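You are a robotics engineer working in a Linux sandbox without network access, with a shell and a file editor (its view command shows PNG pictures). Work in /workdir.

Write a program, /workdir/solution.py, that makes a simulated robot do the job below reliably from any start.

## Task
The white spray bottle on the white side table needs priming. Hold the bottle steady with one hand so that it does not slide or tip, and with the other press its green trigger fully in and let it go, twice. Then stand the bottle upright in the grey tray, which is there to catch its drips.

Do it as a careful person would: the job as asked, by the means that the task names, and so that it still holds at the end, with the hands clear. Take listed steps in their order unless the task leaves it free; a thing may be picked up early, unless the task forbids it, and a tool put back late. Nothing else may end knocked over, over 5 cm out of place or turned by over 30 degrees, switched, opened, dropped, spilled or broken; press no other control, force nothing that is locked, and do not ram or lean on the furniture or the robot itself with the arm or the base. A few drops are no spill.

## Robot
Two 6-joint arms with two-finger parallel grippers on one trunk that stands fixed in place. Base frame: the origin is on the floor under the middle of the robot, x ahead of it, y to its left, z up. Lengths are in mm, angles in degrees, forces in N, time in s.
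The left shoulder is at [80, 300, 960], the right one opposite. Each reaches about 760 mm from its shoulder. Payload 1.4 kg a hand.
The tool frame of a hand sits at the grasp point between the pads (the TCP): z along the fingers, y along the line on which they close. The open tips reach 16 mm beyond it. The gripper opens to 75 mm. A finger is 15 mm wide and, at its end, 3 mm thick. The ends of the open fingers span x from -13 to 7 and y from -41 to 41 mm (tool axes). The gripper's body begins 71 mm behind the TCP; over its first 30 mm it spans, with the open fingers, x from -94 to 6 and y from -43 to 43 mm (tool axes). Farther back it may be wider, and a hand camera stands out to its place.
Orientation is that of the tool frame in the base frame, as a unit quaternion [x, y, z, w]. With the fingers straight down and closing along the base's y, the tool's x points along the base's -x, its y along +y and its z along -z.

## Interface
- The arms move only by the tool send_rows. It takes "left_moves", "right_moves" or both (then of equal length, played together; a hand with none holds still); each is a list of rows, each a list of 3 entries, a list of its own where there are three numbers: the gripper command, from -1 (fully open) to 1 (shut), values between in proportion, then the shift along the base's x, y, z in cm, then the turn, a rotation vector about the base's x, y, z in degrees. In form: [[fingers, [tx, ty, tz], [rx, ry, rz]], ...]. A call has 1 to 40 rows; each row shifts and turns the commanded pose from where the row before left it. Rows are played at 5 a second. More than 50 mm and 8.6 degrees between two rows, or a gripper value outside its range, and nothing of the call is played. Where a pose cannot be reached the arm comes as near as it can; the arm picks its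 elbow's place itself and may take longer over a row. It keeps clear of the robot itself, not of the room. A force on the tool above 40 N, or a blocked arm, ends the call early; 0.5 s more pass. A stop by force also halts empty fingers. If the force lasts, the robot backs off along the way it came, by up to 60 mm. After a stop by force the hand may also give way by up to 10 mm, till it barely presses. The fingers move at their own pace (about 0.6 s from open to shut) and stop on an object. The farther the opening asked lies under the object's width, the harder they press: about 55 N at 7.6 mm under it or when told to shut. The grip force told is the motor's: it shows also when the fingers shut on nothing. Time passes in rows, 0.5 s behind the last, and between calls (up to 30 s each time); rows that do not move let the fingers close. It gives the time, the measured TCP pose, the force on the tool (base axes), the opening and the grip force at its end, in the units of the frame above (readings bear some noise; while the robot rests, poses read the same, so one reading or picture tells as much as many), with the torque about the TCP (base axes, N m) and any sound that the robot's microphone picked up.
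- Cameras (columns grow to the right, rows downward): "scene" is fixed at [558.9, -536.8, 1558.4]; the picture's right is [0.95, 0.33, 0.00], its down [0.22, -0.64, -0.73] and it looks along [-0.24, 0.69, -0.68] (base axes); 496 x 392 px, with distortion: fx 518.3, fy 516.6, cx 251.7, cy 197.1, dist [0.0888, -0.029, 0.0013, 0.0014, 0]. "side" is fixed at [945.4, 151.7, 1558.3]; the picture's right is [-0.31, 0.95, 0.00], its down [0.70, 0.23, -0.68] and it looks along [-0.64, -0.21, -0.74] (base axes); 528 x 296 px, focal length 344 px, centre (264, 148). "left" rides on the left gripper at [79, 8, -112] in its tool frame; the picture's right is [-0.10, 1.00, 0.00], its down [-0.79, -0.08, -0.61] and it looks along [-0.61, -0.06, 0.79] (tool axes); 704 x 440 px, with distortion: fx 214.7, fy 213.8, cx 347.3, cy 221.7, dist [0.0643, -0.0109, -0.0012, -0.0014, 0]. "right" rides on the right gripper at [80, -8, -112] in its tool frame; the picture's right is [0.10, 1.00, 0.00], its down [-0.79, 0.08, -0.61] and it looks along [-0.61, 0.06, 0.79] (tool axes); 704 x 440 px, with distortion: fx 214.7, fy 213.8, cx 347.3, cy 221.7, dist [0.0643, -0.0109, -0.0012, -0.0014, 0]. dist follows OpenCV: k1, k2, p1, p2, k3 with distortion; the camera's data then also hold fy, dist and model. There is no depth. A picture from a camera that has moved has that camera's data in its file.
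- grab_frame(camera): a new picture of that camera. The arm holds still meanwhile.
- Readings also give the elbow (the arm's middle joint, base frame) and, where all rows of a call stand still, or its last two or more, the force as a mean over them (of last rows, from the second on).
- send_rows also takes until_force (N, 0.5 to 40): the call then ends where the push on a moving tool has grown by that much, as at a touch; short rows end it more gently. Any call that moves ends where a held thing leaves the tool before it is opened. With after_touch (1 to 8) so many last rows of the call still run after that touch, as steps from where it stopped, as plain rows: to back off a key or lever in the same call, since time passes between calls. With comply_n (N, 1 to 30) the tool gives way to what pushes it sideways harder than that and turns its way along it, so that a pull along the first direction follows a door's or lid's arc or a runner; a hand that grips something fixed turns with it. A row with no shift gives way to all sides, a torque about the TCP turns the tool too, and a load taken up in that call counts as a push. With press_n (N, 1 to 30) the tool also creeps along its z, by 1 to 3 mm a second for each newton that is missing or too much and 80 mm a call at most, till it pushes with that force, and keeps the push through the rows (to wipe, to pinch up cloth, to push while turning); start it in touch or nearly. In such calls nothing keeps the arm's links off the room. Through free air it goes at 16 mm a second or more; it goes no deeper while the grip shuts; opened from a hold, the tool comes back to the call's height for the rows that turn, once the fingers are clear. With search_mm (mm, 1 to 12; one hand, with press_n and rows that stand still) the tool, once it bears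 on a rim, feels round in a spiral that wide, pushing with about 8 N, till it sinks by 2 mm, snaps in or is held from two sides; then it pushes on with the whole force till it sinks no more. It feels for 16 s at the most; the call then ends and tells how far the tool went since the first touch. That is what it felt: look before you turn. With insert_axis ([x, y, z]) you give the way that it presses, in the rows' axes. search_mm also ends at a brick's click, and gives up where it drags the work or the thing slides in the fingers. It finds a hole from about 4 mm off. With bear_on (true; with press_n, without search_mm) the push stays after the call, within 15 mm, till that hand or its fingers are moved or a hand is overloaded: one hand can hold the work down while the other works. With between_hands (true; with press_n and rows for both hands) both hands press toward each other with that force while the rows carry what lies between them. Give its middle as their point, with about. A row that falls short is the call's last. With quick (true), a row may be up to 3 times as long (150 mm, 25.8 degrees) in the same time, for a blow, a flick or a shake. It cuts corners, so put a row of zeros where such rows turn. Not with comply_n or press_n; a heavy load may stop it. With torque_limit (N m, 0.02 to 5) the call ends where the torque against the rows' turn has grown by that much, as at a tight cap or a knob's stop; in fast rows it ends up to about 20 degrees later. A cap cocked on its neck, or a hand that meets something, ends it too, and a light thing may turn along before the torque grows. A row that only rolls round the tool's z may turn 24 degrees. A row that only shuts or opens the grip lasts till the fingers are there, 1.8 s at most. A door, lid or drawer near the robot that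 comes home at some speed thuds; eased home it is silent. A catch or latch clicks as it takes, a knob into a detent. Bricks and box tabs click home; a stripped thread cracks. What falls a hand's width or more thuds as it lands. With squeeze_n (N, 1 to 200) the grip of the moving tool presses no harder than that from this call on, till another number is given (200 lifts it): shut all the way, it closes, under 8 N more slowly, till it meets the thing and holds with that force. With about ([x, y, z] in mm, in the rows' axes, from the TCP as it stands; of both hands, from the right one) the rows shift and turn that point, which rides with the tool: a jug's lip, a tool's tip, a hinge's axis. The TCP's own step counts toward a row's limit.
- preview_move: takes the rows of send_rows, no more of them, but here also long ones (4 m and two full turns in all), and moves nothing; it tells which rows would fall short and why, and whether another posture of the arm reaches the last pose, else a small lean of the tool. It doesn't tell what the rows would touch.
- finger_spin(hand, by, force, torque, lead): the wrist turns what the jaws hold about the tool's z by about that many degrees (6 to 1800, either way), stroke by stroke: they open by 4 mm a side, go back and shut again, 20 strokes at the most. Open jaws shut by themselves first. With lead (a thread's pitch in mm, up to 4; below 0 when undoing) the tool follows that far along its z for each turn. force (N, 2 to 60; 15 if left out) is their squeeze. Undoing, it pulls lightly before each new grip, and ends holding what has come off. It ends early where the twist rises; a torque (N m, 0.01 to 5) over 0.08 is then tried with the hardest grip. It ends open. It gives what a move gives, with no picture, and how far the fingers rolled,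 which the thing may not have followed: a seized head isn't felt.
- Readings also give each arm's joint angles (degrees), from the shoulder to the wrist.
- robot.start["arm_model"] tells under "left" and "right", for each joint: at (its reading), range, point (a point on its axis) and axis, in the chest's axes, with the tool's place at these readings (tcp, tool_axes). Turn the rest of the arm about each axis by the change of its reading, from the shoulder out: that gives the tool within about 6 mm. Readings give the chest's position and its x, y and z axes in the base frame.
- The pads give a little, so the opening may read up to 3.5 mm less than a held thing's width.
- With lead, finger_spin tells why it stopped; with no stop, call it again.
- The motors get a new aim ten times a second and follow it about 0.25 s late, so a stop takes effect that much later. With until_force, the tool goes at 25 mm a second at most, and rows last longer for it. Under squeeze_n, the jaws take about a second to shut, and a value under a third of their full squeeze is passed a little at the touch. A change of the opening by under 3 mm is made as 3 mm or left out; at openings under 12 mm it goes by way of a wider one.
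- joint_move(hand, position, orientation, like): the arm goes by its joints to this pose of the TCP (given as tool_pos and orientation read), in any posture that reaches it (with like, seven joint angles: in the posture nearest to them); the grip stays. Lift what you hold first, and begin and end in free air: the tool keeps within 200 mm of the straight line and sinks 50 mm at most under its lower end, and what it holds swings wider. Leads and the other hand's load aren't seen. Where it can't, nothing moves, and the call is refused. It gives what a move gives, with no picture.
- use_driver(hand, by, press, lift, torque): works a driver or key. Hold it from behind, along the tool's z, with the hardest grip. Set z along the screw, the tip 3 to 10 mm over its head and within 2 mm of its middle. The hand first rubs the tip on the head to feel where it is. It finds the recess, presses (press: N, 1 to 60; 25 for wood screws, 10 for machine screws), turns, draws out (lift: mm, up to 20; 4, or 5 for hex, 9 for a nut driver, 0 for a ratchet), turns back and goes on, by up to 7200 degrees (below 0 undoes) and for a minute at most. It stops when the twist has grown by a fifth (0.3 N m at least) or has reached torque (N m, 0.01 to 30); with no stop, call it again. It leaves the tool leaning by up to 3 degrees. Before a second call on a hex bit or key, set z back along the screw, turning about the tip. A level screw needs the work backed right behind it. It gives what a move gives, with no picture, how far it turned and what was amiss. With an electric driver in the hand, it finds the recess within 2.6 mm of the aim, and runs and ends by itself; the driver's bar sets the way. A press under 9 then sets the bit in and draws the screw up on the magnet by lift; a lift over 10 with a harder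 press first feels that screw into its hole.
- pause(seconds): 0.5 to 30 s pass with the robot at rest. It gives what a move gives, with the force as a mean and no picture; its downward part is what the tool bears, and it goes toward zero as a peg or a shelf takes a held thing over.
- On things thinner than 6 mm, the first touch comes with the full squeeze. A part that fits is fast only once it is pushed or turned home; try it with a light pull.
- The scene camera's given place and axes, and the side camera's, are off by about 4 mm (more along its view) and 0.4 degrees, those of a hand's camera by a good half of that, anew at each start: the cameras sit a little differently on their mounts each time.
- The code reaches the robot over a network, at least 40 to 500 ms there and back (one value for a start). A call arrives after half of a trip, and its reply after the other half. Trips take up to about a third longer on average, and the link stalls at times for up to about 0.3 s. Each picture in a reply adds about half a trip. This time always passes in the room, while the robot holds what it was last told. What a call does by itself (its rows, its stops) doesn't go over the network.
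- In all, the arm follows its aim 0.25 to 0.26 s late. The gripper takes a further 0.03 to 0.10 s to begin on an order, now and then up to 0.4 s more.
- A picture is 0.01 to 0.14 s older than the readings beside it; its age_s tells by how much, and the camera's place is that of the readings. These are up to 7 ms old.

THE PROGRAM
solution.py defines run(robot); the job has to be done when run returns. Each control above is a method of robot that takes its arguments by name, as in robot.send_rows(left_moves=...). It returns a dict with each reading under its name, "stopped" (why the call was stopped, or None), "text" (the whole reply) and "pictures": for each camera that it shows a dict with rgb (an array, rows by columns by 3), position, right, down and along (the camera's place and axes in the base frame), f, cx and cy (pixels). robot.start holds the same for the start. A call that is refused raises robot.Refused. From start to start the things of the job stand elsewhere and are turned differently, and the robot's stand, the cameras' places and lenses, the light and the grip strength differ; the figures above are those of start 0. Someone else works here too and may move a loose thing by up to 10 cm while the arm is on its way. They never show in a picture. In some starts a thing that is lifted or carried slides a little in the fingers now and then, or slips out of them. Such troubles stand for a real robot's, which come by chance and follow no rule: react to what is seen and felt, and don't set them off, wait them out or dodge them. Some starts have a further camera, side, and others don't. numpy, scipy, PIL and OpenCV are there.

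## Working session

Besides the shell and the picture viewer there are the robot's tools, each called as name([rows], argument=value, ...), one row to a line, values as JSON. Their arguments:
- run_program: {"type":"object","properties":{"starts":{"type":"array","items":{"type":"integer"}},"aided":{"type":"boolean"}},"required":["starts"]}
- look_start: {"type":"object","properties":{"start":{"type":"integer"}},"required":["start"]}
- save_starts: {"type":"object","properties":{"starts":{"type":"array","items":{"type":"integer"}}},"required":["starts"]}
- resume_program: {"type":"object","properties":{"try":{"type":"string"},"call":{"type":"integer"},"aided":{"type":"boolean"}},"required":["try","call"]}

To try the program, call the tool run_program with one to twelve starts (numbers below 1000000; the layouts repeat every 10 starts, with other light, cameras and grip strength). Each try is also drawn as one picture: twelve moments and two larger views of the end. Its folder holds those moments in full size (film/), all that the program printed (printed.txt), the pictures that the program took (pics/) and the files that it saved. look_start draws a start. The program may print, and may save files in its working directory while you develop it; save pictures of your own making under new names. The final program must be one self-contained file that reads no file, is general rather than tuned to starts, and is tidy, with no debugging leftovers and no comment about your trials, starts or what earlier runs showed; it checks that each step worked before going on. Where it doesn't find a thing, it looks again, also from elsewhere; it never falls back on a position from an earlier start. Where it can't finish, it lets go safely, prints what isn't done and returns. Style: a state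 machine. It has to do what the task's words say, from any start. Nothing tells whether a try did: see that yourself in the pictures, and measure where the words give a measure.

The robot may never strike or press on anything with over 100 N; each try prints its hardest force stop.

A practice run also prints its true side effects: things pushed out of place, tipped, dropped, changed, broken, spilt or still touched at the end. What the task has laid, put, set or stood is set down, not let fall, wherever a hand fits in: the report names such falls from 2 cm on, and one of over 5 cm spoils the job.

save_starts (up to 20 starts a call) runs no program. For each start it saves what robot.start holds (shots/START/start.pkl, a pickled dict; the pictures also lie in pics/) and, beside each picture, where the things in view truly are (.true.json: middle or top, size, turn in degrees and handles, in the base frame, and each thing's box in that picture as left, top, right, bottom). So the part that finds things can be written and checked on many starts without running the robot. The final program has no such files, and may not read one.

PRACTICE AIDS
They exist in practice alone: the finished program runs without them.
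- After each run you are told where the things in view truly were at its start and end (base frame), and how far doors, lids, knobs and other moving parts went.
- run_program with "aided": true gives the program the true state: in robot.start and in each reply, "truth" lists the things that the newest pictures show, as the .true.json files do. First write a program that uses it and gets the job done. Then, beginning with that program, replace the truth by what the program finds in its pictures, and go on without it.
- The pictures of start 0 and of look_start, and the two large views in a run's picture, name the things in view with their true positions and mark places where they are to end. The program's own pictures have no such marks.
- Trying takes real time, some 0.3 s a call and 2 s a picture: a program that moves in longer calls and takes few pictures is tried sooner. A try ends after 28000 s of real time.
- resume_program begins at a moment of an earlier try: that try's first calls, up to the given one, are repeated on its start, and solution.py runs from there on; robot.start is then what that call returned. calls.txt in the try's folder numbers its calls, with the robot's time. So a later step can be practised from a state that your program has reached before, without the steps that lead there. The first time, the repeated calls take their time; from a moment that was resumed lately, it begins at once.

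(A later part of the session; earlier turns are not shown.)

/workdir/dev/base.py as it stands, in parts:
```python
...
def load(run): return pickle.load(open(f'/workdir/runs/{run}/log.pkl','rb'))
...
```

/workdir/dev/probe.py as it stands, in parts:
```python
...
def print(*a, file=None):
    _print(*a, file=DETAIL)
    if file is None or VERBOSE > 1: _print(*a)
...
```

```bash
cd /workdir; cat dev/probe.py; cat dev/t15.py; cat dev/t14.py; cat runs/034_start63/detail.txt | cut -c1-200 | head -150
```

```text
# ======== development probe (never part of the final program)
import pickle, time, traceback
np.set_printoptions(precision=1, suppress=True, linewidth=200)
import io
NO_SIDE = globals().get('NO_SIDE', False)
LOG = []; DETAIL = io.StringIO(); _print = print
def print(*a, file=None):
    _print(*a, file=DETAIL)
    if file is None or VERBOSE > 1: _print(*a)
def _thing(tr, n, key='centre'):
    l = [t for t in tr or [] if t['name'] == n and key in t]
    return l[0] if l else None
def _tb(tr):
    b = _thing(tr, 'spray bottle')
    if not b: return None
    R = rz(b['yaw'] + 180)
    return pose(R, np.array(b['centre']) + R @ [-2.3, 0, -135])
def _desc(g): return f'az{yaw_of(g.T@pose(ry(-90))):.0f}/p{np.degrees(np.arcsin(-g.T[2,2])):.0f}/w{g.width}'
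class _Spy:
    def __init__(s, r): s.r, s.start, s.Refused, s.last, s.n = r, r.start, r.Refused, r.start, 0
    def send_rows(s, **k):
        s.last = s.r.send_rows(**k); s.n += 1; return s.last
    def joint_move(s, **k):
        s.last = s.r.joint_move(**k); s.n += 1; return s.last
    def pause(s, **k):
        s.last = s.r.pause(**k); s.n += 1; return s.last
    def grab_frame(s, **k):
        r = s.r.grab_frame(**k); s.n += 1; c = k['camera']; J = s.job
        p = dict(r['pictures'][c]); p['jpg'] = cv2.imencode('.png', p.pop('rgb'))[1]
        LOG.append(dict(n=s.n, state=J._st, cam=c, pic=p, truth=r.get('truth'), r={a: b for a, b in J.rig.readings.items() if a not in ('pictures', 'text', 'truth')},
                        offset={h: inv(J.rig.read(h)) @ J.rig.tool(h) for h in HANDS}, camerr=dict(J.rig.camera_error), B=J.bottle and J.bottle.T, tray=J.tray and J.tray.T, in_hand=J.in_hand, carrier=J.carrier))
        if r.get('truth'): s.truth = r['truth']
        return r
def _tell(J, tag):
    tr = J.rig.robot.last.get('truth'); out = [f'#{J.rig.robot.n} {J.rig.readings["time"]:.0f}s', tag]
    if J.bottle:
        B = J.carried() if J.carrier else J.bottle.T; out += ['B', B[:3, 3], f'{yaw_of(B):.0f} t{tilt_of(B):.1f}']
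        b = _thing(tr, 'spray bottle')
        if b: out += ['| true', _tb(tr)[:3, 3], f'{wrap(b["yaw"]+180):.0f} t{b["tilt"]}']
        t = _thing(tr, 'spray bottle trigger', 'now')
        if t and t['now'] > .5: out += ['trig', t['now']]
        for h, g in J.grasps.items():
            G = B @ g.T
            out += ['|', h[0], apply(inv(G), J.rig.tool(h)[:3, 3]), rotvec((inv(G) @ J.rig.tool(h))[:3, :3]), f'w{J.rig.width(h)} f{J.rig.readings[h+"_finger_force"]}']
    print(*out, file=DETAIL)
def _wrap(name, after=None):
    f = getattr(Job, name)
    def g(J, *a, **k):
        if after is None: J._st = name
        r = f(J, *a, **k)
        if after: after(J, r, *a)
        else:
            if name == 'make_plan' and r in (State.HOLD, State.PICK):
                print(f'#{J.rig.robot.n} plan', J.plan[0], _desc(J.plan[1]), _desc(J.plan[2]) if r is State.HOLD else (J.plan[2][:3, 3], round(yaw_of(J.plan[2]))))
                print('   tray', J.tray.T[:2, 3], round(yaw_of(J.tray.T)), 'stamp', J.stamp, file=DETAIL)
            elif name not in ('raise_hands', 'make_plan'): _tell(J, name)
        return r
    setattr(Job, name, g)
for _n in 'raise_hands survey make_plan hold reach_trigger press let_go pick lift carry take_aim lower withdraw recover give_up'.split(): _wrap(_n)
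if VERBOSE:
    _wrap('sight', lambda J, r, h, *c: _tell(J, f'  sight {h[0]} dq {J.rig.misreading[h].errors} {J.rig.misreading[h].rest[:3,3]}'))
    _wrap('close_up', lambda J, r, h: _tell(J, f'  close {h[0]} dq {J.rig.misreading[h].errors}'))
    _wrap('watch', lambda J, r, *a: _tell(J, f'  watch tray {J.tray.T[:2,3]} {yaw_of(J.tray.T):.0f} F{J.rig.readings[J.carrier+"_wrist_force"]}'))
    _wrap('bring', lambda J, r, B, *a: _tell(J, f'  bring {B[:3,3]}'))
    _wrap('has_slid', lambda J, r: r and _tell(J, '  slid!'))
    _wrap('seen_trigger', lambda J, r, h: print('   angle', r, file=DETAIL))
HOPS = []
_hop = Rig.hop
def _logged_hop(rig, hand, command, expected):
    q0 = read_joints(rig.readings, hand); c0 = rig.command.get(hand)
    try: _hop(rig, hand, command, expected)
    finally: HOPS.append(dict(n=rig.robot.n, st=rig.robot.job._st, hand=hand, q0=q0, c0=c0, c=np.clip(command, JOINT_LOW, JOINT_HIGH), w=rig.width(hand), want=joints_for(hand, expected), q=read_joints(rig.readings, hand), in_hand=rig.robot.job.in_hand, t=rig.readings['time']))
Rig.hop = _logged_hop
def run(robot):
    spy = _Spy(robot)
    if NO_SIDE: spy.start = dict(robot.start, pictures={k: v for k, v in robot.start['pictures'].items() if k != 'side'})
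    J = spy.job = Job(spy); J._st = ''; t = time.process_time()
    try: J.run()
    except Exception: print(traceback.format_exc())
    print('cpu', round(time.process_time() - t), 'pictures', len(LOG), 'setbacks', J.setbacks)
    pickle.dump(LOG, open('log.pkl', 'wb')); pickle.dump(HOPS, open('hops.pkl', 'wb')); open('detail.txt', 'w').write(DETAIL.getvalue())
"""t15.py run n... : pictures of a watch with the fitted outlines"""
exec(open('/workdir/dev/s1.py').read().split("if __name__")[0])
L=load(sys.argv[1]);rows=[]
for n in map(int,sys.argv[2:]):
    G=[e for e in L if e['n']>=n][:4];e=G[0]
    if G[1]['cam']!='side': G=G[:3]
    J=job_at(e);J.rig.robot.g={x['cam']:x for x in G};J.rig.fixed_cameras=[c for c in J.rig.robot.g if c not in HANDS]
    V=[]
    _look=J.rig.look
    def look(c,p):
        v=_look(c,p);V[:]=v;return v
    J.rig.look=look
    K=[]
    _learn=J.rig.learn
    def learn(v): K[:]=v;_learn(v)
    J.rig.learn=learn
    print(n,J.watch(),J.bottle.T[:3,3],round(tilt_of(J.bottle.T),1),J.tray.T[:3,3],names(K))
    for v in K: print('    ',v.name,agreement(v,J.bottle),agreement(v.behind(J.bottle),J.tray))
    rows.append(fitw([draw(v,[J.bottle,J.tray],S=3,pad=25) for v in updated(V,K)],420))
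cv2.imwrite('pics/t15.png',stack(rows))
exec(open('/workdir/dev/s1.py').read().split("if __name__")[0])
L=load(sys.argv[1]);n=int(sys.argv[2]);G=[e for e in L if e['n']>=n][:4];e=G[0]
if G[1]['cam']!='side': G=G[:3]
J=job_at(e);J.rig.robot.g={x['cam']:x for x in G};J.rig.fixed_cameras=[c for c in J.rig.robot.g if c not in HANDS]
_lock=lock_on
def lock_on(v,t,s):
    for sp in s:
        c,r=_lock(v,t,[sp]);print('  lock',v.name,'tray' if t.shape is tray_shape() else 'bottle',sp,c,round(merit(c,t.shape),1),departure(r.error,v.error,t.T[:3,3]))
    return _lock(v,t,s)
_loc=locate
def locate(views,t,s):
    T=t.T;k=_loc(views,t,s);print('locate',names(k),T[:3,3],'->',t.T[:3,3],round(tilt_of(t.T),1));return k
print('true',[true_bottle(x['truth'])[:3,3] for x in G if x['truth'] and any(t['name']=='spray bottle' for t in x['truth'])][:1])
print(J.watch(),J.bottle.T[:3,3],J.tray.T[:3,3])
#7 11s survey B [480.6   4.  819.7] -126 t0.0
#7 plan right az180/p38/w23 az110/p-0/w30
   tray [721.5 101. ] 148 stamp [726. 336. 820.]
#10 19s   sight r dq [-0.4  0.8  0.4  2.6 -1.  -3.4] [-0.5 -6.5 -0.4] B [478.6   5.3 819.7] -127 t0.0
#15 24s   close r dq [-0.5  0.9  0.4  2.3 -1.3 -3.7] B [478.6   5.3 819.7] -127 t0.0 | r [  0.6  -1.3 -71.7] [-0.1 -0.2 -0.3] w66.0 f0.1
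#19 27s   close r dq [-0.6  1.   0.4  2.3 -1.4 -3.9] B [478.6   5.3 819.7] -127 t0.0 | r [ -2.   -0.5 -38.1] [ 0.1 -0.1  0. ] w66.0 f0.1
#26 34s   close r dq [-0.6  1.   0.2  3.2 -1.3 -4.1] B [478.6   5.3 819.7] -127 t0.0 | r [ 0.5 -0.8  1.5] [-0.1  1.3  0.2] w66.0 f0.0
#27 37s hold B [478.6   5.3 819.7] -127 t0.0 | r [ 0.4 -0.6  1.3] [-0.1  1.3  0.2] w23.8 f55.9
#31 48s   sight l dq [ 0.2 -0.2  0.6 -1.1  0.2 -2.2] [ 3.3  4.7 -2.9] B [479.3   5.  819.7] -127 t0.0 | r [0.6 0.1 1.1] [-0.   1.4  0.1] w23.8 f56.0
#34 51s   close l dq [ 0.1 -0.1  0.5 -1.   0.2 -2.4] B [479.3   5.  819.7] -127 t0.0 | r [0.6 0.1 1.1] [-0.   1.4  0.1] w23.8 f56.3 | l [  0.2  -3.1 -74.8] [-0.  -0.1 -0.3] w74.9 f0.0
#38 54s   close l dq [ 0.3 -0.3  0.5 -0.8  0.1 -2.7] B [479.3   5.  819.7] -127 t0.0 | r [0.7 0.1 1.1] [-0.   1.4  0.1] w23.8 f56.0 | l [ -0.6   3.9 -39.5] [-0.2  0.3 -0.2] w74.9 f0.1
#41 58s   close l dq [ 0.2 -0.1  0.5 -0.7  0.2 -2.9] B [479.3   5.  819.7] -127 t0.0 | r [0.7 0.1 1.1] [-0.   1.4  0.1] w23.8 f56.1 | l [ 2.3 -3.3  0.7] [-0.   0.1 -0.2] w74.9 f0.0
#44 61s reach_trigger B [479.3   5.  819.7] -127 t0.0 | r [0.7 0.1 1.1] [-0.   1.4  0.1] w23.8 f55.4 | l [-1.3 -0.5  0.1] [-0.  0. -0.] w74.9 f0.0
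   angle 20.0
#47 64s press B [479.3   5.  819.7] -127 t0.0 | r [0.7 0.3 1. ] [-0.   1.4  0.1] w23.8 f55.9 | l [1.6 6.9 2.4] [0.2 0.4 2. ] w48.5 f56.1
#52 68s   close l dq [ 0.3 -0.1  0.4 -0.6  0.2 -2.9] B [479.3   5.  819.7] -127 t0.0 | r [0.4 0.6 1.4] [ 0.1  1.3 -0.1] w23.8 f55.7 | l [1.1 1.  0.4] [-0.1  0.3 -0.2] w74.9 f0.1
   angle 0.0
#53 68s let_go B [479.3   5.  819.7] -127 t0.0 | r [0.4 0.6 1.4] [ 0.1  1.3 -0.1] w23.8 f55.7 | l [1.1 1.  0.4] [-0.1  0.3 -0.2] w74.9 f0.1
   angle 20.0
#58 73s press B [479.3   5.  819.7] -127 t0.0 | r [0.5 0.6 1.3] [ 0.1  1.3 -0. ] w23.8 f55.9 | l [0.1 8.1 3.1] [-0.2 -0.1  2. ] w49.2 f55.6
#62 77s   close l dq [ 0.3 -0.1  0.5 -0.6  0.2 -2.9] B [479.3   5.  819.7] -127 t0.0 | r [0.3 0.5 1.5] [ 0.1  1.3 -0.1] w23.8 f56.0 | l [ 0.3  0.9 -2. ] [-0.   0.1 -0. ] w74.9 f0.0
   angle 0.0
#63 77s let_go B [479.3   5.  819.7] -127 t0.0 | r [0.3 0.5 1.5] [ 0.1  1.3 -0.1] w23.8 f56.0 | l [ 0.3  0.9 -2. ] [-0.   0.1 -0. ] w74.9 f0.0
#74 107s withdraw B [479.3   5.  819.7] -127 t0.0
#77 107s survey B [479.7   4.5 819.9] -126 t0.0
#77 plan right az180/p-0/w30 (array([550.6,  34.9, 820. ]), -171)
   tray [716.  105.9] 148 stamp [726. 336. 820.]
#80 117s   sight r dq [-0.4  1.1 -0.   3.5 -1.1 -4. ] [ 2.1 -9.2  6. ] B [477.1   5.6 819.8] -127 t0.0
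#83 120s   close r dq [-0.5  1.1 -0.1  3.4 -1.2 -3.8] B [477.1   5.6 819.8] -127 t0.0 | r [  1.3   0.6 -73. ] [-0.  -0.7  0.1] w66.3 f0.0
#86 123s   close r dq [-0.5  1.1 -0.2  3.5 -1.2 -3.9] B [477.1   5.6 819.8] -127 t0.0 | r [ -1.7  -1.5 -39.1] [0.2 0.2 0.1] w66.3 f0.0
#88 126s   close r dq [-0.7  1.1 -0.2  3.5 -1.6 -3.8] B [477.1   5.6 819.8] -127 t0.0 | r [-1.9 -1.5 -1.3] [-0.2  0.   0.1] w66.3 f0.2
#92 133s pick B [477.4   5.2 819.8] -127 t0.1 | r [ 0.2 -0.7  0.6] [0.1 0.1 0.2] w32.7 f56.1
LIFT: the right arm stopped (stopped (right hand): the held thing left the tool; the commanded pose is now the measured one)
#99 141s recover B [477.1   5.6 819.8] -127 t0.0 | r [-92.2  -2.2   2.3] [ -0.1 -12.1  -5.1] w0.0 f42.3
#104 155s withdraw B [477.1   5.6 819.8] -127 t0.0
#108 160s survey B [472.5   3.1 819.9] -127 t0.0
#108 plan right az180/p8/w30 (array([544.1,  34.8, 820. ]), -172)
   tray [711.3 108.9] 149 stamp [734. 328. 820.]
#111 168s   sight r dq [-0.2  1.1  0.1  3.4 -0.5 -3.7] [-0.9 -7.1  5.7] B [470.3   3.7 819.8] -128 t0.0
#114 172s   close r dq [-0.4  1.   0.   3.8 -0.9 -4. ] B [470.3   3.7 819.8] -128 t0.0 | r [ -0.3  -2.1 -74.6] [-0.4 -0.  -0.2] w66.0 f0.0
#117 174s   close r dq [-0.6  1.1 -0.   3.7 -1.4 -4.1] B [470.3   3.7 819.8] -128 t0.0 | r [ -0.6  -1.3 -39.2] [-0.1 -0.3 -0.2] w66.0 f0.0
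#120 178s   close r dq [-0.7  1.1 -0.1  3.6 -1.8 -4.1] B [470.3   3.7 819.8] -128 t0.0 | r [-1.7 -0.8  2.6] [-0.2 -0.2  0.4] w66.0 f0.1
#126 187s pick B [470.6   3.7 819.9] -128 t0.1 | r [ 2.3  0.1 -0.3] [0.  0.2 0.1] w32.3 f55.8
#134 194s   bring [470.4   3.6 838. ] B [469.4   2.8 836.3] -128 t0.3 | r [ 2.3  0.1 -0.3] [0.  0.2 0.1] w32.3 f55.4
#134 194s lift B [469.4   2.8 836.3] -128 t0.3 | r [ 2.3  0.1 -0.3] [0.  0.2 0.1] w32.3 f55.4
#137 194s   watch tray [709.  110.7] 148 F[-0.6, -1.1, -10.1] B [465.5   2.6 834.5] -128 t1.3 | r [0.5 0.8 0. ] [ 0.5 -0.3 -0.8] w32.3 f55.4
#137 194s take_aim B [465.5   2.6 834.5] -128 t1.3 | r [0.5 0.8 0. ] [ 0.5 -0.3 -0.8] w32.3 f55.4
#138 196s   bring [486.3   8.  838. ] B [487.1   9.4 837.2] -133 t0.2 | r [0.5 0.8 0. ] [ 0.5 -0.3 -0.8] w32.3 f56.1
#140 198s   bring [500.2  12.8 838. ] B [498.   13.6 836.2] -138 t0.3 | r [0.5 0.8 0. ] [ 0.5 -0.3 -0.8] w32.3 f55.8
#142 199s   bring [512.3  17.2 838. ] B [511.7  18.1 837.5] -143 t0.2 | r [0.5 0.8 0. ] [ 0.5 -0.3 -0.8] w32.3 f55.9
#144 200s   bring [522.7  21.2 838. ] B [522.1  21.4 838.2] -148 t0.1 | r [0.5 0.8 0. ] [ 0.5 -0.3 -0.8] w32.3 f56.1
#146 201s   bring [531.   24.7 838. ] B [530.   25.3 838.1] -154 t0.3 | r [0.5 0.8 0. ] [ 0.5 -0.3 -0.8] w32.3 f55.8
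#148 202s   bring [537.4  27.9 838. ] B [538.   28.5 839. ] -159 t0.0 | r [0.5 0.8 0. ] [ 0.5 -0.3 -0.8] w32.3 f55.7
#150 203s   bring [541.7  30.8 838. ] B [540.6  32.1 837.6] -164 t0.3 | r [0.5 0.8 0. ] [ 0.5 -0.3 -0.8] w32.3 f56.5
#152 204s   bring [543.9  33.4 838. ] B [542.9  34.9 838. ] -169 t0.2 | r [0.5 0.8 0. ] [ 0.5 -0.3 -0.8] w32.3 f55.9
#154 206s   bring [544.1  34.8 838. ] B [545.4  34.6 838.7] -172 t0.2 | r [0.5 0.8 0. ] [ 0.5 -0.3 -0.8] w32.3 f56.2
#155 206s carry B [545.4  34.6 838.7] -172 t0.2 | r [0.5 0.8 0. ] [ 0.5 -0.3 -0.8] w32.3 f56.2
#158 206s   watch tray [715.4 106. ] 148 F[-7.2, -10.3, -10.3] B [548.8  40.9 840.8] -169 t1.0 | r [ 4.  -5.4 -8. ] [ 3.6 -1.4 -0.1] w32.3 f56.2
#158 206s take_aim B [548.8  40.9 840.8] -169 t1.0 | r [ 4.  -5.4 -8. ] [ 3.6 -1.4 -0.1] w32.3 f56.2
#160 209s   bring [544.1  34.8 832. ] B [544.8  35.2 831.2] -172 t0.1 | r [ 4.  -5.4 -8. ] [ 3.6 -1.4 -0.1] w32.3 f56.0
#163 211s   bring [544.1  34.8 817. ] B [547.7  37.4 824.2] -173 t1.0 | r [ 4.  -5.4 -8. ] [ 3.6 -1.4 -0.1] w32.3 f56.3
#169 214s   watch tray [709.2 110.6] 149 F[-0.8, -2.0, 0.0] B [545.7  38.4 823.3] -173 t0.6 | r [ 7.  -6.9 -8.8] [ 3.5 -1.8 -0.1] w32.3 f55.6
#169 214s lower B [545.7  38.4 823.3] -173 t0.6 | r [ 7.  -6.9 -8.8] [ 3.5 -1.8 -0.1] w32.3 f55.6
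#175 232s withdraw B [545.7  38.4 823.3] -173 t0.6
#179 237s survey B [548.9  36.  820.2] -172 t0.0
#179 plan left az180/p-0/w30 (array([711. , 108.5, 823.7]), 149)
   tray [711.  108.5] 149 stamp [734. 328. 820.]
#183 251s   sight l dq [ 0.1 -0.4  0.4 -1.2  0.5 -2. ] [ 1.   6.7 -1.9] B [549.6  35.3 820.2] -172 t0.0
#186 255s   close l dq [ 0.  -0.   0.3 -1.3  0.5 -2.2] B [549.6  35.3 820.2] -172 t0.0 | l [  3.1  -5.4 -74.8] [-0.1 -0.1 -0.1] w66.0 f0.0
#189 258s   close l dq [-0.  -0.   0.3 -1.1  0.3 -2.4] B [549.6  35.3 820.2] -172 t0.0 | l [  0.4   0.5 -40.9] [-0.2  0.4 -0.2] w66.0 f0.1
#193 262s   close l dq [-0.1 -0.2  0.5 -0.9  0.5 -2.6] B [549.6  35.3 820.2] -172 t0.0 | l [ 0.2  1.4 -1.8] [ 0.3  0.1 -0.1] w66.0 f0.1
#197 266s pick B [549.6  35.3 820.2] -172 t0.0 | l [-0.1  0.1  0.7] [-0.2  0.2  0.1] w32.3 f56.0
LIFT: the bottle has slipped in the left hand
#206 273s   watch tray [711.7 107.4] 149 F[-1.0, 1.6, 0.0] B [543.8  41.3 820.5] -174 t2.5 | l [-74.2   6.8   7. ] [ -3.3  -6.3 -10.1] w20.1 f56.4
#206 273s recover B [543.8  41.3 820.5] -174 t2.5 | l [-74.2   6.8   7. ] [ -3.3  -6.3 -10.1] w20.1 f56.4
#208 276s   bring [543.8  41.3 817. ] B [544.5  37.  821.2] -174 t0.9 | l [-74.2   6.8   7. ] [ -3.3  -6.3 -10.1] w19.5 f56.1
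#213 278s   watch tray [712.2 107.2] 149 F[-0.6, 0.4, 0.1] B [542.1  42.8 820.2] -174 t1.1 | l [-74.5   7.9   6.7] [ -3.3  -6.2 -11.9] w19.5 f56.1
#213 278s lower B [542.1  42.8 820.2] -174 t1.1 | l [-74.5   7.9   6.7] [ -3.3  -6.2 -11.9] w19.5 f56.1
#219 296s withdraw B [542.1  42.8 820.2] -174 t1.1
#222 296s survey B [544.2  40.9 819.9] -174 t0.0
#222 plan left az180/p-0/w30 (array([713.5, 105.8, 824. ]), 149)
   tray [713.5 105.8] 149 stamp [726. 328. 820.]
#226 311s   sight l dq [ 0.2 -0.2  0.4 -1.3  0.9 -2.1] [ 2.6  5.3 -0.7] B [543.9  40.8 819.9] -174 t0.0
#230 315s   close l dq [ 0.2  0.   0.4 -1.5  1.  -2.2] B [543.9  40.8 819.9] -174 t0.0 | l [  2.9  -1.9 -74.5] [ 0.   0.1 -0.2] w65.7 f0.1
#233 318s   close l dq [ 0.1  0.   0.3 -1.1  0.9 -2.5] B [543.9  40.8 819.9] -174 t0.0 | l [  1.5  -1.4 -40.3] [-0.4  0.4  0.1] w65.7 f0.1
#235 320s   close l dq [ 0.1 -0.   0.3 -1.   1.2 -2.7] B [543.9  40.8 819.9] -174 t0.0 | l [-0.4 -1.  -1.4] [ 0.7  0.  -0.1] w65.7 f0.1
#237 323s pick B [543.9  40.8 819.9] -174 t0.0 | l [-1.6 -0.7 -0.5] [ 0.5  0.  -0.1] w32.7 f56.5
#244 329s   bring [544.   40.7 838. ] B [541.7  43.  835.1] -174 t0.7 | l [-1.6 -0.7 -0.5] [ 0.5  0.  -0.1] w32.7 f56.1
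#244 329s lift B [541.7  43.  835.1] -174 t0.7 | l [-1.6 -0.7 -0.5] [ 0.5  0.  -0.1] w32.7 f56.1
#247 329s   watch tray [713.4 105.5] 149 F[-3.9, 3.3, -9.2] B [539.5  43.8 831.3] -175 t2.0 | l [-5.4  1.9 -1.5] [ 0.2 -0.8 -1.1] w32.7 f56.1
#247 329s take_aim B [539.5  43.8 831.3] -175 t2.0 | l [-5.4  1.9 -1.5] [ 0.2 -0.8 -1.1] w32.7 f56.1
#248 331s   bring [563.   37.3 838. ] B [565.6  36.6 844.7] -177 t0.8 | l [-5.4  1.9 -1.5] [ 0.2 -0.8 -1.1] w32.7 f55.4
#249 331s   slid! B [565.6  36.6 844.7] -177 t0.8 | l [-5.4  1.9 -1.5] [ 0.2 -0.8 -1.1] w32.7 f55.4
#249 331s carry B [565.6  36.6 844.7] -177 t0.8 | l [-5.4  1.9 -1.5] [ 0.2 -0.8 -1.1] w32.7 f55.4
#252 331s   watch tray [713.5 105.5] 149 F[-4.8, 5.5, -5.7] B [565.1  36.  843.4] -177 t0.4 | l [-6.6  3.1 -2.6] [ 0.4 -1.3 -1.3] w32.7 f55.4
#252 331s take_aim B [565.1  36.  843.4] -177 t0.4 | l [-6.6  3.1 -2.6] [ 0.4 -1.3 -1.3] w32.7 f55.4
#253 333s   bring [581.1  36.4 838. ] B [580.7  37.9 835.2] -180 t0.3 | l [-6.6  3.1 -2.6] [ 0.4 -1.3 -1.3] w32.7 f56.3
#254 333s   slid! B [580.7  37.9 835.2] -180 t0.3 | l [-6.6  3.1 -2.6] [ 0.4 -1.3 -1.3] w32.7 f56.3
#254 333s carry B [580.7  37.9 835.2] -180 t0.3 | l [-6.6  3.1 -2.6] [ 0.4 -1.3 -1.3] w32.7 f56.3
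#257 333s   watch tray [713. 106.] 149 F[-9.0, 5.9, -7.9] B [578.7  38.6 837.2] 180 t0.6 | l [-4.6  2.2 -1.9] [ 0.3 -1.7 -1.2] w32.7 f56.3
#257 333s take_aim B [578.7  38.6 837.2] 180 t0.6 | l [-4.6  2.2 -1.9] [ 0.3 -1.7 -1.2] w32.7 f56.3
#258 336s   bring [598.6  38.7 838. ] B [598.4  39.3 837.3] 177 t0.3 | l [-4.6  2.2 -1.9] [ 0.3 -1.7 -1.2] w32.7 f56.1
#262 339s   bring [602.6  39.  861. ] B [601.7  39.6 861.3] 177 t0.2 | l [-4.6  2.2 -1.9] [ 0.3 -1.7 -1.2] w32.7 f56.5
#262 339s carry B [601.7  39.6 861.3] 177 t0.2 | l [-4.6  2.2 -1.9] [ 0.3 -1.7 -1.2] w32.7 f56.5
#265 339s   watch tray [713.5 105.3] 149 F[-6.7, 4.2, -9.0] B [602.3  37.2 861.3] 176 t0.3 | l [-4.5  4.1 -3.2] [-0.1 -1.8 -1.1] w32.7 f56.5
#265 339s take_aim B [602.3  37.2 861.3] 176 t0.3 | l [-4.5  4.1 -3.2] [-0.1 -1.8 -1.1] w32.7 f56.5
#266 341s   bring [620.6  40.1 861. ] B [620.1  41.9 862.4] 173 t0.1 | l [-4.5  4.1 -3.2] [-0.1 -1.8 -1.1] w32.7 f56.5
#267 341s   slid! B [620.1  41.9 862.4] 173 t0.1 | l [-4.5  4.1 -3.2] [-0.1 -1.8 -1.1] w32.7 f56.5
#267 341s carry B [620.1  41.9 862.4] 173 t0.1 | l [-4.5  4.1 -3.2] [-0.1 -1.8 -1.1] w32.7 f56.5
#270 341s   watch tray [713.8 105.1] 149 F[-10.1, 6.2, -9.6] B [619.9  41.8 860.7] 174 t0.4 | l [-6.   3.8 -4.8] [ 0.1 -2.3 -1. ] w32.7 f56.5
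#270 341s take_aim B [619.9  41.8 860.7] 174 t0.4 | l [-6.   3.8 -4.8] [ 0.1 -2.3 -1. ] w32.7 f56.5
#271 343s   bring [638.3  45.9 861. ] B [639.9  46.3 862.4] 170 t0.2 | l [-6.   3.8 -4.8] [ 0.1 -2.3 -1. ] w32.7 f56.0
#273 344s   bring [655.2  51.5 861. ] B [655.2  50.  862.3] 167 t0.3 | l [-6.   3.8 -4.8] [ 0.1 -2.3 -1. ] w32.7 f55.8
#275 345s   bring [671.4  59.3 861. ] B [672.1  60.1 861.2] 163 t0.2 | l [-6.   3.8 -4.8] [ 0.1 -2.3 -1. ] w32.7 f55.8
#277 347s   bring [685.8  69.  861. ] B [686.3  67.9 861.8] 159 t0.2 | l [-6.   3.8 -4.8] [ 0.1 -2.3 -1. ] w32.7 f55.8
#279 348s   bring [698.7  81.3 861. ] B [696.5  81.9 860.6] 155 t0.5 | l [-6.   3.8 -4.8] [ 0.1 -2.3 -1. ] w32.7 f55.5
#280 348s   slid! B [696.5  81.9 860.6] 155 t0.5 | l [-6.   3.8 -4.8] [ 0.1 -2.3 -1. ] w32.7 f55.5
#280 348s carry B [696.5  81.9 860.6] 155 t0.5 | l [-6.   3.8 -4.8] [ 0.1 -2.3 -1. ] w32.7 f55.5
#283 348s   watch tray [719.4 101.6] 148 F[-9.2, 3.6, -9.6] B [697.2  75.8 853.4] 155 t1.8 | l [-13.4   2.5  -7.1] [-0.2 -2.   0.8] w32.7 f55.5
#283 348s take_aim B [697.2  75.8 853.4] 155 t1.8 | l [-13.4   2.5  -7.1] [-0.2 -2.   0.8] w32.7 f55.5
#285 351s   bring [700.9  81.8 861. ] B [700.8  82.2 857.5] 155 t0.3 | l [-13.4   2.5  -7.1] [-0.2 -2.   0.8] w32.7 f56.1
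#286 352s   bring [713.9  93.8 861. ] B [715.1  93.2 868.9] 151 t0.7 | l [-13.4   2.5  -7.1] [-0.2 -2.   0.8] w32.7 f56.2
#290 355s   bring [719.9 101.5 861. ] B [719.7 103.  857.6] 149 t0.4 | l [-13.4   2.5  -7.1] [-0.2 -2.   0.8] w32.7 f55.8
#291 355s carry B [719.7 103.  857.6] 149 t0.4 | l [-13.4   2.5  -7.1] [-0.2 -2.   0.8] w32.7 f55.8
#294 355s   watch tray [719.4 101.6] 148 F[1.1, 0.0, -8.7] B [720.3 100.2 858. ] 148 t0.8 | l [-8.5  0.6 -2.3] [-0.1  0.5 -0.2] w32.7 f55.8
#297 355s   watch tray [719.4 101.6] 148 F[1.1, 0.0, -8.7] B [716.6 102.8 856.6] 148 t0.7 | l [-8.6  0.6 -2.3] [-0.3  0.5 -0.2] w32.7 f55.8
AIM: the carried bottle or the tray isn't seen
#301 362s   watch tray [719.4 101.6] 148 F[4.2, -1.1, -7.4] B [715.  105.1 856.6] 148 t1.3 | l [-11.1   2.2  -2.8] [-1.   0.3 -0. ] w32.7 f55.8
#301 362s recover B [715.  105.1 856.6] 148 t1.3 | l [-11.1   2.2  -2.8] [-1.   0.3 -0. ] w32.7 f55.8
#305 369s   bring [719.4 102.6 861. ] B [718.4 102.3 858.8] 148 t0.2 | l [-11.1   2.2  -2.8] [-1.   0.3 -0. ] w32.7 f55.8
#305 369s lift B [718.4 102.3 858.8] 148 t0.2 | l [-11.1   2.2  -2.8] [-1.   0.3 -0. ] w32.7 f55.8
#308 369s   watch tray [719.4 101.6] 148 F[4.5, -1.2, -7.9] B [718.  102.3 858.9] 148 t0.4 | l [-11.8   3.2  -3.9] [-1.3 -0.1 -0.1] w32.7 f55.8
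#311 369s   watch tray [719.4 101.6] 148 F[4.5, -1.2, -7.9] B [718.3 102.5 859.5] 148 t0.5 | l [-11.5   2.9  -3.9] [-1.3 -0.  -0.1] w32.7 f55.8
#311 369s take_aim B [718.3 102.5 859.5] 148 t0.5 | l [-11.5   2.9  -3.9] [-1.3 -0.  -0.1] w32.7 f55.8
#312 375s   bring [703.8  92.8 861. ] B [704.5  93.  856.6] 147 t0.4 | l [-11.5   2.9  -3.9] [-1.3 -0.  -0.1] w32.7 f56.0
#314 376s   bring [688.3  85.8 861. ] B [690.8  83.7 863.4] 146 t0.5 | l [-11.5   2.9  -3.9] [-1.3 -0.  -0.1] w32.7 f55.6
#316 377s   bring [672.1  79.4 861. ] B [671.6  78.4 861.2] 144 t0.1 | l [-11.5   2.9  -3.9] [-1.3 -0.  -0.1] w32.7 f56.4
#318 378s   bring [655.3  73.6 861. ] B [654.9  73.5 862.3] 143 t0.2 | l [-11.5   2.9  -3.9] [-1.3 -0.  -0.1] w32.7 f56.4
#320 379s   bring [637.8  68.4 861. ] B [637.7  69.  861.2] 143 t0.3 | l [-11.5   2.9  -3.9] [-1.3 -0.  -0.1] w32.7 f56.1
#322 380s   bring [621.3  64.2 861. ] B [622.4  64.6 861.3] 141 t0.3 | l [-11.5   2.9  -3.9] [-1.3 -0.  -0.1] w32.7 f56.2
#324 382s   bring [604.4  60.5 861. ] B [605.   60.4 861.6] 141 t0.1 | l [-11.5   2.9  -3.9] [-1.3 -0.  -0.1] w32.7 f56.0
#326 383s   bring [596.6  59.  861. ] B [596.9  60.3 861.4] 141 t0.1 | l [-11.5   2.9  -3.9] [-1.3 -0.  -0.1] w32.7 f55.9
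#327 383s carry B [596.9  60.3 861.4] 141 t0.1 | l [-11.5   2.9  -3.9] [-1.3 -0.  -0.1] w32.7 f55.9
#330 383s   watch tray [715.3 103.7] 149 F[8.5, -3.6, -9.4] B [599.2  60.8 862. ] 141 t0.7 | l [-13.1   3.8  -3. ] [-1.2 -0.4 -0. ] w32.7 f55.9
#330 383s take_aim B [599.2  60.8 862. ] 141 t0.7 | l [-13.1   3.8  -3. ] [-1.2 -0.4 -0. ] w32.7 f55.9
#333 387s   bring [596.6  59.  847. ] B [597.   59.6 848.4] 141 t0.3 | l [-13.1   3.8  -3. ] [-1.2 -0.4 -0. ] w32.7 f56.3
#336 389s   bring [596.6  59.  832. ] B [596.4  58.6 832.7] 141 t0.3 | l [-13.1   3.8  -3. ] [-1.2 -0.4 -0. ] w32.7 f55.7
#339 392s   bring [596.6  59.  817. ] B [598.4  57.2 820.5] 140 t0.6 | l [-13.1   3.8  -3. ] [-1.2 -0.4 -0. ] w32.7 f56.2
#346 395s   watch tray [713.8 105.4] 149 F[0.3, -0.7, -0.3] B [598.1  58.9 823.5] 140 t0.9 | l [-12.6   3.5  -3. ] [-1.1 -0.5 -0.2] w32.7 f56.4
#346 395s lower B [598.1  58.9 823.5] 140 t0.9 | l [-12.6   3.5  -3. ] [-1.1 -0.5 -0.2] w32.7 f56.4
```

```bash
cd /workdir; cat dev/s1.py | head -70; python dev/t14.py 034_start63 292; python dev/t15.py 034_start63 281 292; grep -n -B6 "AIM:" runs/034_start66/detail.txt | cut -c1-190
```

```text
"""replay of all logged approaches"""
exec(open('/workdir/dev/base.py').read())
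class Replay:
    Refused=KeyError
    def __init__(s): s.start=dict(pictures={})
    def grab_frame(s,camera):
        e=s.g[camera];p=dict(e['pic']);p['rgb']=cv2.imdecode(p['jpg'],1);return dict(pictures={camera:p})
def job_at(e):
    R=Replay();J=Job(R);J.rig.readings=e['r'];J.bottle=Thing(bottle_shape(),e['B']);J.tray=Thing(tray_shape(),e['tray']);J.rig.camera_error=dict(e['camerr'])
    for h in HANDS: J.rig.misreading[h].learn(J.rig.read(h),J.rig.read(h)@e['offset'][h])
    J.in_hand,J.carrier=e['in_hand'],e['carrier']
    return J
if __name__=='__main__':
  _lock=lock_on;C=[]
  def lock_on(v,t,s):
    r=_lock(v,t,s)
    if v.name in HANDS: C.append(r[0])
    return r
  allsh=[];jumps=[];fails=0
  for run in sys.argv[1:]:
    line=None
    for g in groups(load(run)):
        e=g[0];h=e['cam']
        if e['state'] not in('hold','reach_trigger','pick') or h not in HANDS: continue
        if len(g)>1 or line is None:
            if line: print(line)
            J=job_at(e);line=f"{run[2:3]}/{run[9:]} {e['state'][:4]}#{e['n']}".ljust(15)
        J.rig.readings=e['r'];J.rig.robot.g={x['cam']:x for x in g};T=inv(J.bottle.T)@J.rig.tool(h);C.clear()
        J.rig.fixed_cameras=[x['cam'] for x in g[1:]]
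        try: (J.sight if len(g)>1 else J.close_up)(h);ok=' '
        except (Setback,KeyError): ok='!';fails+=1
        d=departure(inv(J.bottle.T)@J.rig.tool(h),T,T[:3,3]);sh=C[0][0]/max(C[0][1],1);allsh.append(sh)
        if len(g)==1: jumps.append([norm(d[:3]),norm(d[3:])])
        line+=f'|{ok}{sh:.2f} {norm(d[:3]):4.1f}mm {norm(d[3:]):3.1f}'
    print(line)
  print('fails',fails,'share pct',np.percentile(allsh,[0,5,20,50])*100,'jumps',np.percentile(jumps,[50,90,100],axis=0))
true []
  lock scene tray 0 [41. 64.] 6.4 [-0.6 -0.3  0.5  0.   0.   0. ]
  lock scene tray 32 [43. 64.] 8.4 [ 6.3 -8.1 12.2 -0.4 -0.8  0.9]
  lock right tray 0 [27. 29.] 11.3 [-0.7 -1.5  0.3  0.   0.  -0.1]
  lock right tray 32 [27. 29.] 11.3 [-1.7 -2.2  1.   0.1 -0.  -0. ]
locate ['right'] [719.4 101.6 821.5] -> [722.1 104.8 821.5] 0.1
  lock scene tray 48 [27. 89.] -21.1 [ 8.8 12.2 25.8 -0.8  0.9 -0.8]
  lock right tray 48 [17. 47.] -8.4 [-9.9 19.1 19.2 -0.4 -0.2  1.1]
locate [] [ 622. -248.  820.] -> [ 622. -248.  820.] 0.0
  lock scene tray 48 [18. 80.] -25.2 [ 42.3 -29.8  82.4  -1.8   2.1  -0.7]
  lock right tray 48 [18. 48.] -7.9 [-0.4  3.4 11.4  0.7 -0.3  1.8]
locate [] [ 622. -248.  820.] -> [ 622. -248.  820.] 0.0
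  lock scene tray 48 [31. 68.] -5.7 [-18.   -3.2  25.   -3.4   1.3  -6.2]
  lock right tray 48 [24. 42.] 1.3 [-14.5 -15.   40.2   2.6   1.2  -3.8]
locate [] [ 622. -248.  820.] -> [ 622. -248.  820.] 0.0
  lock scene tray 48 [45. 68.] 8.3 [ -5.  -27.4 -18.   -1.   -0.1  -2.5]
  lock right tray 48 [28. 29.] 12.3 [  4.7 -38.3  -2.1   0.5   0.6  -2.3]
locate ['right'] [726.  64. 820.] -> [726.4  98.1 820. ] 0.0
  lock scene tray 0 [47. 66.] 11.4 [ 3.9 -1.9 -3.3 -0.1 -0.2 -0. ]
  lock scene tray 32 [38. 66.] 2.4 [ 8.2 -5.9  1.6 -0.6 -1.3  0.5]
  lock right tray 0 [27. 29.] 11.3 [ 4.9 -6.  -0.4 -0.1 -0.1 -0.7]
  lock right tray 32 [27. 29.] 11.3 [ 5.3 -5.5 -0.7  0.2 -0.  -0.5]
locate ['right'] [726.4  98.1 820. ] -> [723.4 103.3 820. ] 0.0
  lock scene tray 48 [37. 69.] -0.3 [ 26.7 -80.3  30.1  -0.8  -0.5   1.6]
  lock right tray 48 [19. 20.] 8.2 [ -7.8 -37.7  -9.6  -1.2   0.2  -0.8]
locate ['right'] [726.  64. 820.] -> [730.7  92.  820. ] 0.0
  lock scene tray 0 [13. 76.] -28.0 [-0.2  0.9  0.8  0.   0.  -0. ]
  lock scene tray 32 [35. 76.] -6.0 [ 4.9 18.  -0.4  1.  -0.9  1.1]
  lock right tray 0 [17. 20.] 6.2 [ -2.6  -7.5 -11.3  -0.8   0.7  -0.2]
  lock right tray 32 [16. 19.] 5.7 [ -4.   -8.1 -10.   -0.4   0.6  -0.2]
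locate ['right'] [730.7  92.  820. ] -> [737.6 101.9 820. ] 0.0
  lock scene tray 48 [17. 80.] -26.2 [23.3 -1.9 -1.9 -0.9  0.3 -1.5]
  lock right tray 48 [ 9. 38.] -11.5 [ 18.7 -12.3  13.6   0.6  -0.2  -1.1]
locate [] [702. 328. 820.] -> [702. 328. 820.] 0.0
  lock scene tray 48 [16. 77.] -25.6 [ 24.9 -26.4   2.1   1.3  -1.6   1.5]
  lock right tray 48 [22. 35.] 3.1 [ 39.2 -23.6 -61.1  -2.5   1.9  -2.4]
locate [] [702. 328. 820.] -> [702. 328. 820.] 0.0
  lock scene tray 48 [20. 82.] -24.3 [ 17.1  19.9 -10.7  -1.5  -0.5  -0.5]
  lock right tray 48 [ 9. 31.] -7.7 [-25.9 -19.1 -10.2   1.   -0.6   0.8]
locate [] [702. 328. 820.] -> [702. 328. 820.] 0.0
  lock scene tray 48 [34. 66.] -1.6 [ 37.7 -23.7  32.1  -1.    0.3   1.2]
  lock right tray 48 [10. 23.] -2.4 [ 27.7 -26.8 -13.7  -1.4  -1.1   0.2]
locate [] [350. -96. 820.] -> [350. -96. 820.] 0.0
  lock scene tray 48 [34. 67.] -2.2 [-20.4  -1.2 -35.    1.8  -1.5   2.1]
  lock right tray 48 [ 3. 10.] -2.4 [ 40.2 -29.   -8.4  -1.2  -1.1  -0.7]
locate [] [350. -96. 820.] -> [350. -96. 820.] 0.0
  lock scene tray 48 [47. 64.] 12.4 [ 5.7 -7.3 12.  -1.4  0.6 -2.5]
  lock right tray 48 [28. 29.] 12.3 [ 0.1  1.6 -1.8  1.1  0.8 -1.4]
locate ['scene', 'right'] [719.7 103.  820. ] -> [719.6 103.2 819.9] 0.0
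  lock scene tray 0 [40. 65.] 4.9 [-0.1 -0.   0.3  0.   0.  -0. ]
  lock scene tray 32 [46. 65.] 10.9 [ 5.3 -5.8  9.5 -0.9 -0.3 -0.3]
  lock right tray 0 [28. 29.] 12.3 [-1.1  0.1 -1.1  0.4  0.4 -0.3]
  lock right tray 32 [28. 29.] 12.3 [-1.   0.4 -1.1  0.5  0.3 -0.4]
locate ['right'] [719.6 103.2 819.9] -> [721.9 104.6 819.9] 0.0
  lock scene tray 48 [35. 69.] -2.3 [ 21.4 -43.8  32.5   0.   -0.1   1.3]
  lock right tray 48 [17. 19.] 6.7 [-17.1   0.2  -8.2  -0.4   0.4   0.8]
locate ['right'] [719.7 103.  820. ] -> [733.2 103.7 820. ] 0.0
  lock scene tray 0 [33. 76.] -8.0 [-4.1 -3.6  0.8 -0.1  0.2  0.2]
  lock scene tray 32 [35. 74.] -5.0 [16.2 18.3 17.9  1.3 -0.7  0.8]
  lock right tray 0 [17. 19.] 6.7 [-6.2  0.4 -7.  -0.2  0.7  0.3]
  lock right tray 32 [17. 19.] 6.7 [-7.8 -0.9 -5.7 -0.   0.5  0.1]
locate ['right'] [733.2 103.7 820. ] -> [736.4 102.5 820. ] 0.0
  lock scene bottle 0 [25.2 44.1] 7.1 [ 1.1  1.2  0.   0.1 -0.1 -0. ]
  lock scene bottle 30 [24.8 42.7] 7.1 [ 3.5 -0.1  1.4  0.  -0.6  0.2]
  lock right bottle 0 [30.2 32.2] 17.0 [-0.2  4.6  0.7  0.5  0.4 -0. ]
  lock right bottle 30 [29.8 32.1] 16.5 [-0.6  4.5  0.7  0.5  0.6  0. ]
  lock left bottle 0 [ 38.  118.4] -10.8 [-10.7   5.6  -1.9   1.9   3.   -0.2]
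  lock left bottle 30 [ 74.5 131.7] 20.2 [-5.9 -3.2 -4.9  0.1  2.3  0. ]
locate ['scene', 'right', 'left'] [719.7 103.  857.6] -> [720.1 100.2 857.9] 0.7
False [720.3 100.2 858. ] [719.4 101.6 821.5]
281 True [697.2  75.8 853.4] 1.8 [719.4 101.6 821.5] ['scene', 'right']
     scene [31.  41.2] [42. 57.]
     right [29.5 34.1] [26. 28.]
292 False [720.3 100.2 858. ] 0.8 [719.4 101.6 821.5] ['scene', 'right', 'left']
     scene [27.  44.5] [42. 65.]
     right [29.5 31.9] [26. 28.]
     left [ 80.5 124.2] [0. 0.]
155-#283 283s   bring [669.1 111.6 861. ] B [669.7 112.3 861.8] 117 t0.3 | l [-0.5  0.4  0.7] [ 0.7  0.1 -0.4] w32.7 f57.6
156-#285 284s   bring [666.7 129.7 861. ] B [664.2 128.7 860. ] 115 t0.7 | l [-0.5  0.4  0.7] [ 0.7  0.1 -0.4] w32.7 f58.6
157-#289 286s   bring [665.8 134.7 861. ] B [664.  133.7 857.7] 114 t0.4 | l [-0.5  0.4  0.7] [ 0.7  0.1 -0.4] w32.7 f57.9
158-#290 286s carry B [664.  133.7 857.7] 114 t0.4 | l [-0.5  0.4  0.7] [ 0.7  0.1 -0.4] w32.7 f57.9
159-#293 286s   watch tray [665.7 134.4] 92 F[-5.1, -0.1, -6.8] B [664.3 133.1 858.1] 113 t0.1 | l [-0.3  0.5  0.5] [ 0.7  0.3 -0.6] w32.7 f57.9
160-#296 286s   watch tray [665.7 134.4] 92 F[-5.1, -0.1, -6.8] B [664.3 136.1 859.6] 114 t1.7 | l [ 2.8  0.5 -3.8] [ 2.6 -2.1 -0.2] w32.7 f57.9
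161:AIM: the carried bottle or the tray isn't seen
```

View /workdir/pics/t15.png

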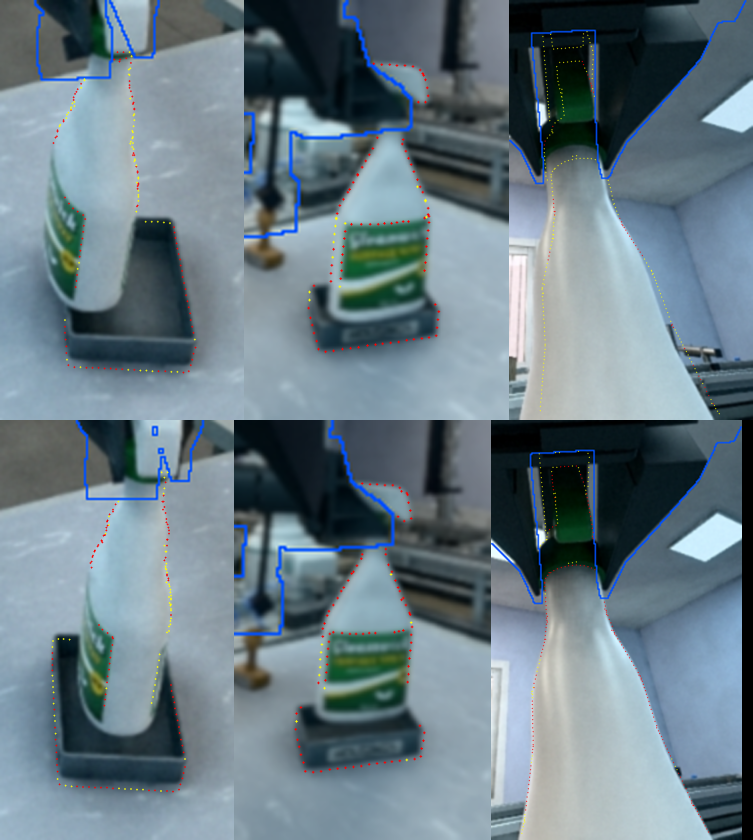

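```bash
cd /workdir; python dev/t14.py 034_start66 291 | head -8; python dev/t15.py 034_start66 291 294; python - <<'E'
import glob,pickle,os
for r in sorted(glob.glob('runs/0[23][0-9]_start[4-6]?')):
    if not os.path.exists(r+'/log.pkl'): continue
    L=pickle.load(open(r+'/log.pkl','rb'))
    print(r[5:],'side' if any(e['cam']=='side' for e in L) else '-',end='; ')
E
ls shots | tr '\n' ' '; for s in $(ls shots); do ls shots/$s/pics 2>/dev/null | grep -c side.png; done | sort | uniq -c
```

```text
true []
  lock scene tray 0 [0. 0.] 0.0 [-0. -0.  0.  0.  0.  0.]
  lock scene tray 32 [0. 0.] 0.0 [-0. -0.  0.  0.  0.  0.]
  lock right tray 0 [30. 30.] 13.8 [-1.3 -1.8  0.7 -0.1  0.   0. ]
  lock right tray 32 [30. 30.] 13.8 [-2.5 -3.1  1.7  0.   0.   0.1]
locate ['right'] [665.7 134.4 821.6] -> [668.8 137.7 821.6] 0.1
  lock scene tray 48 [ 3. 13.] -4.0 [10.1  9.4 -2.2  0.3 -0.2  0.4]
  lock right tray 48 [30. 30.] 13.8 [-30.6 -45.4   2.2  -1.    0.1   2.2]
291 False [664.3 133.1 858.1] 0.1 [665.7 134.4 821.6] ['right', 'left']
     right [28.5 31.5] [29. 30.]
     left [ 74.5 125.5] [0. 0.]
294 False [664.3 134.6 857.8] 0.9 [665.7 134.4 821.6] ['right', 'left']
     right [28.  31.9] [27. 30.]
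     left [ 64.2 121.5] [0. 0.]
026_start40 side; 026_start42 side; 026_start43 side; 026_start44 side; 026_start45 side; 026_start47 side; 026_start49 side; 027_start42 -; 028_start42 -; 029_start50 side; 029_start51 side; 029_start52 side; 029_start53 side; 029_start54 side; 029_start55 side; 029_start56 side; 029_start57 side; 029_start58 side; 029_start59 side; 030_start55 side; 031_start55 side; 032_start54 side; 033_start55 side; 034_start60 -; 034_start61 -; 034_start62 -; 034_start63 -; 034_start64 -; 034_start65 -; 034_start66 -; 034_start67 -; 034_start68 -; 034_start69 -; 0 1 10 11 12 13 14 15 16 17 18 19 2 3 4 5 6 7 8 9      20 1
```

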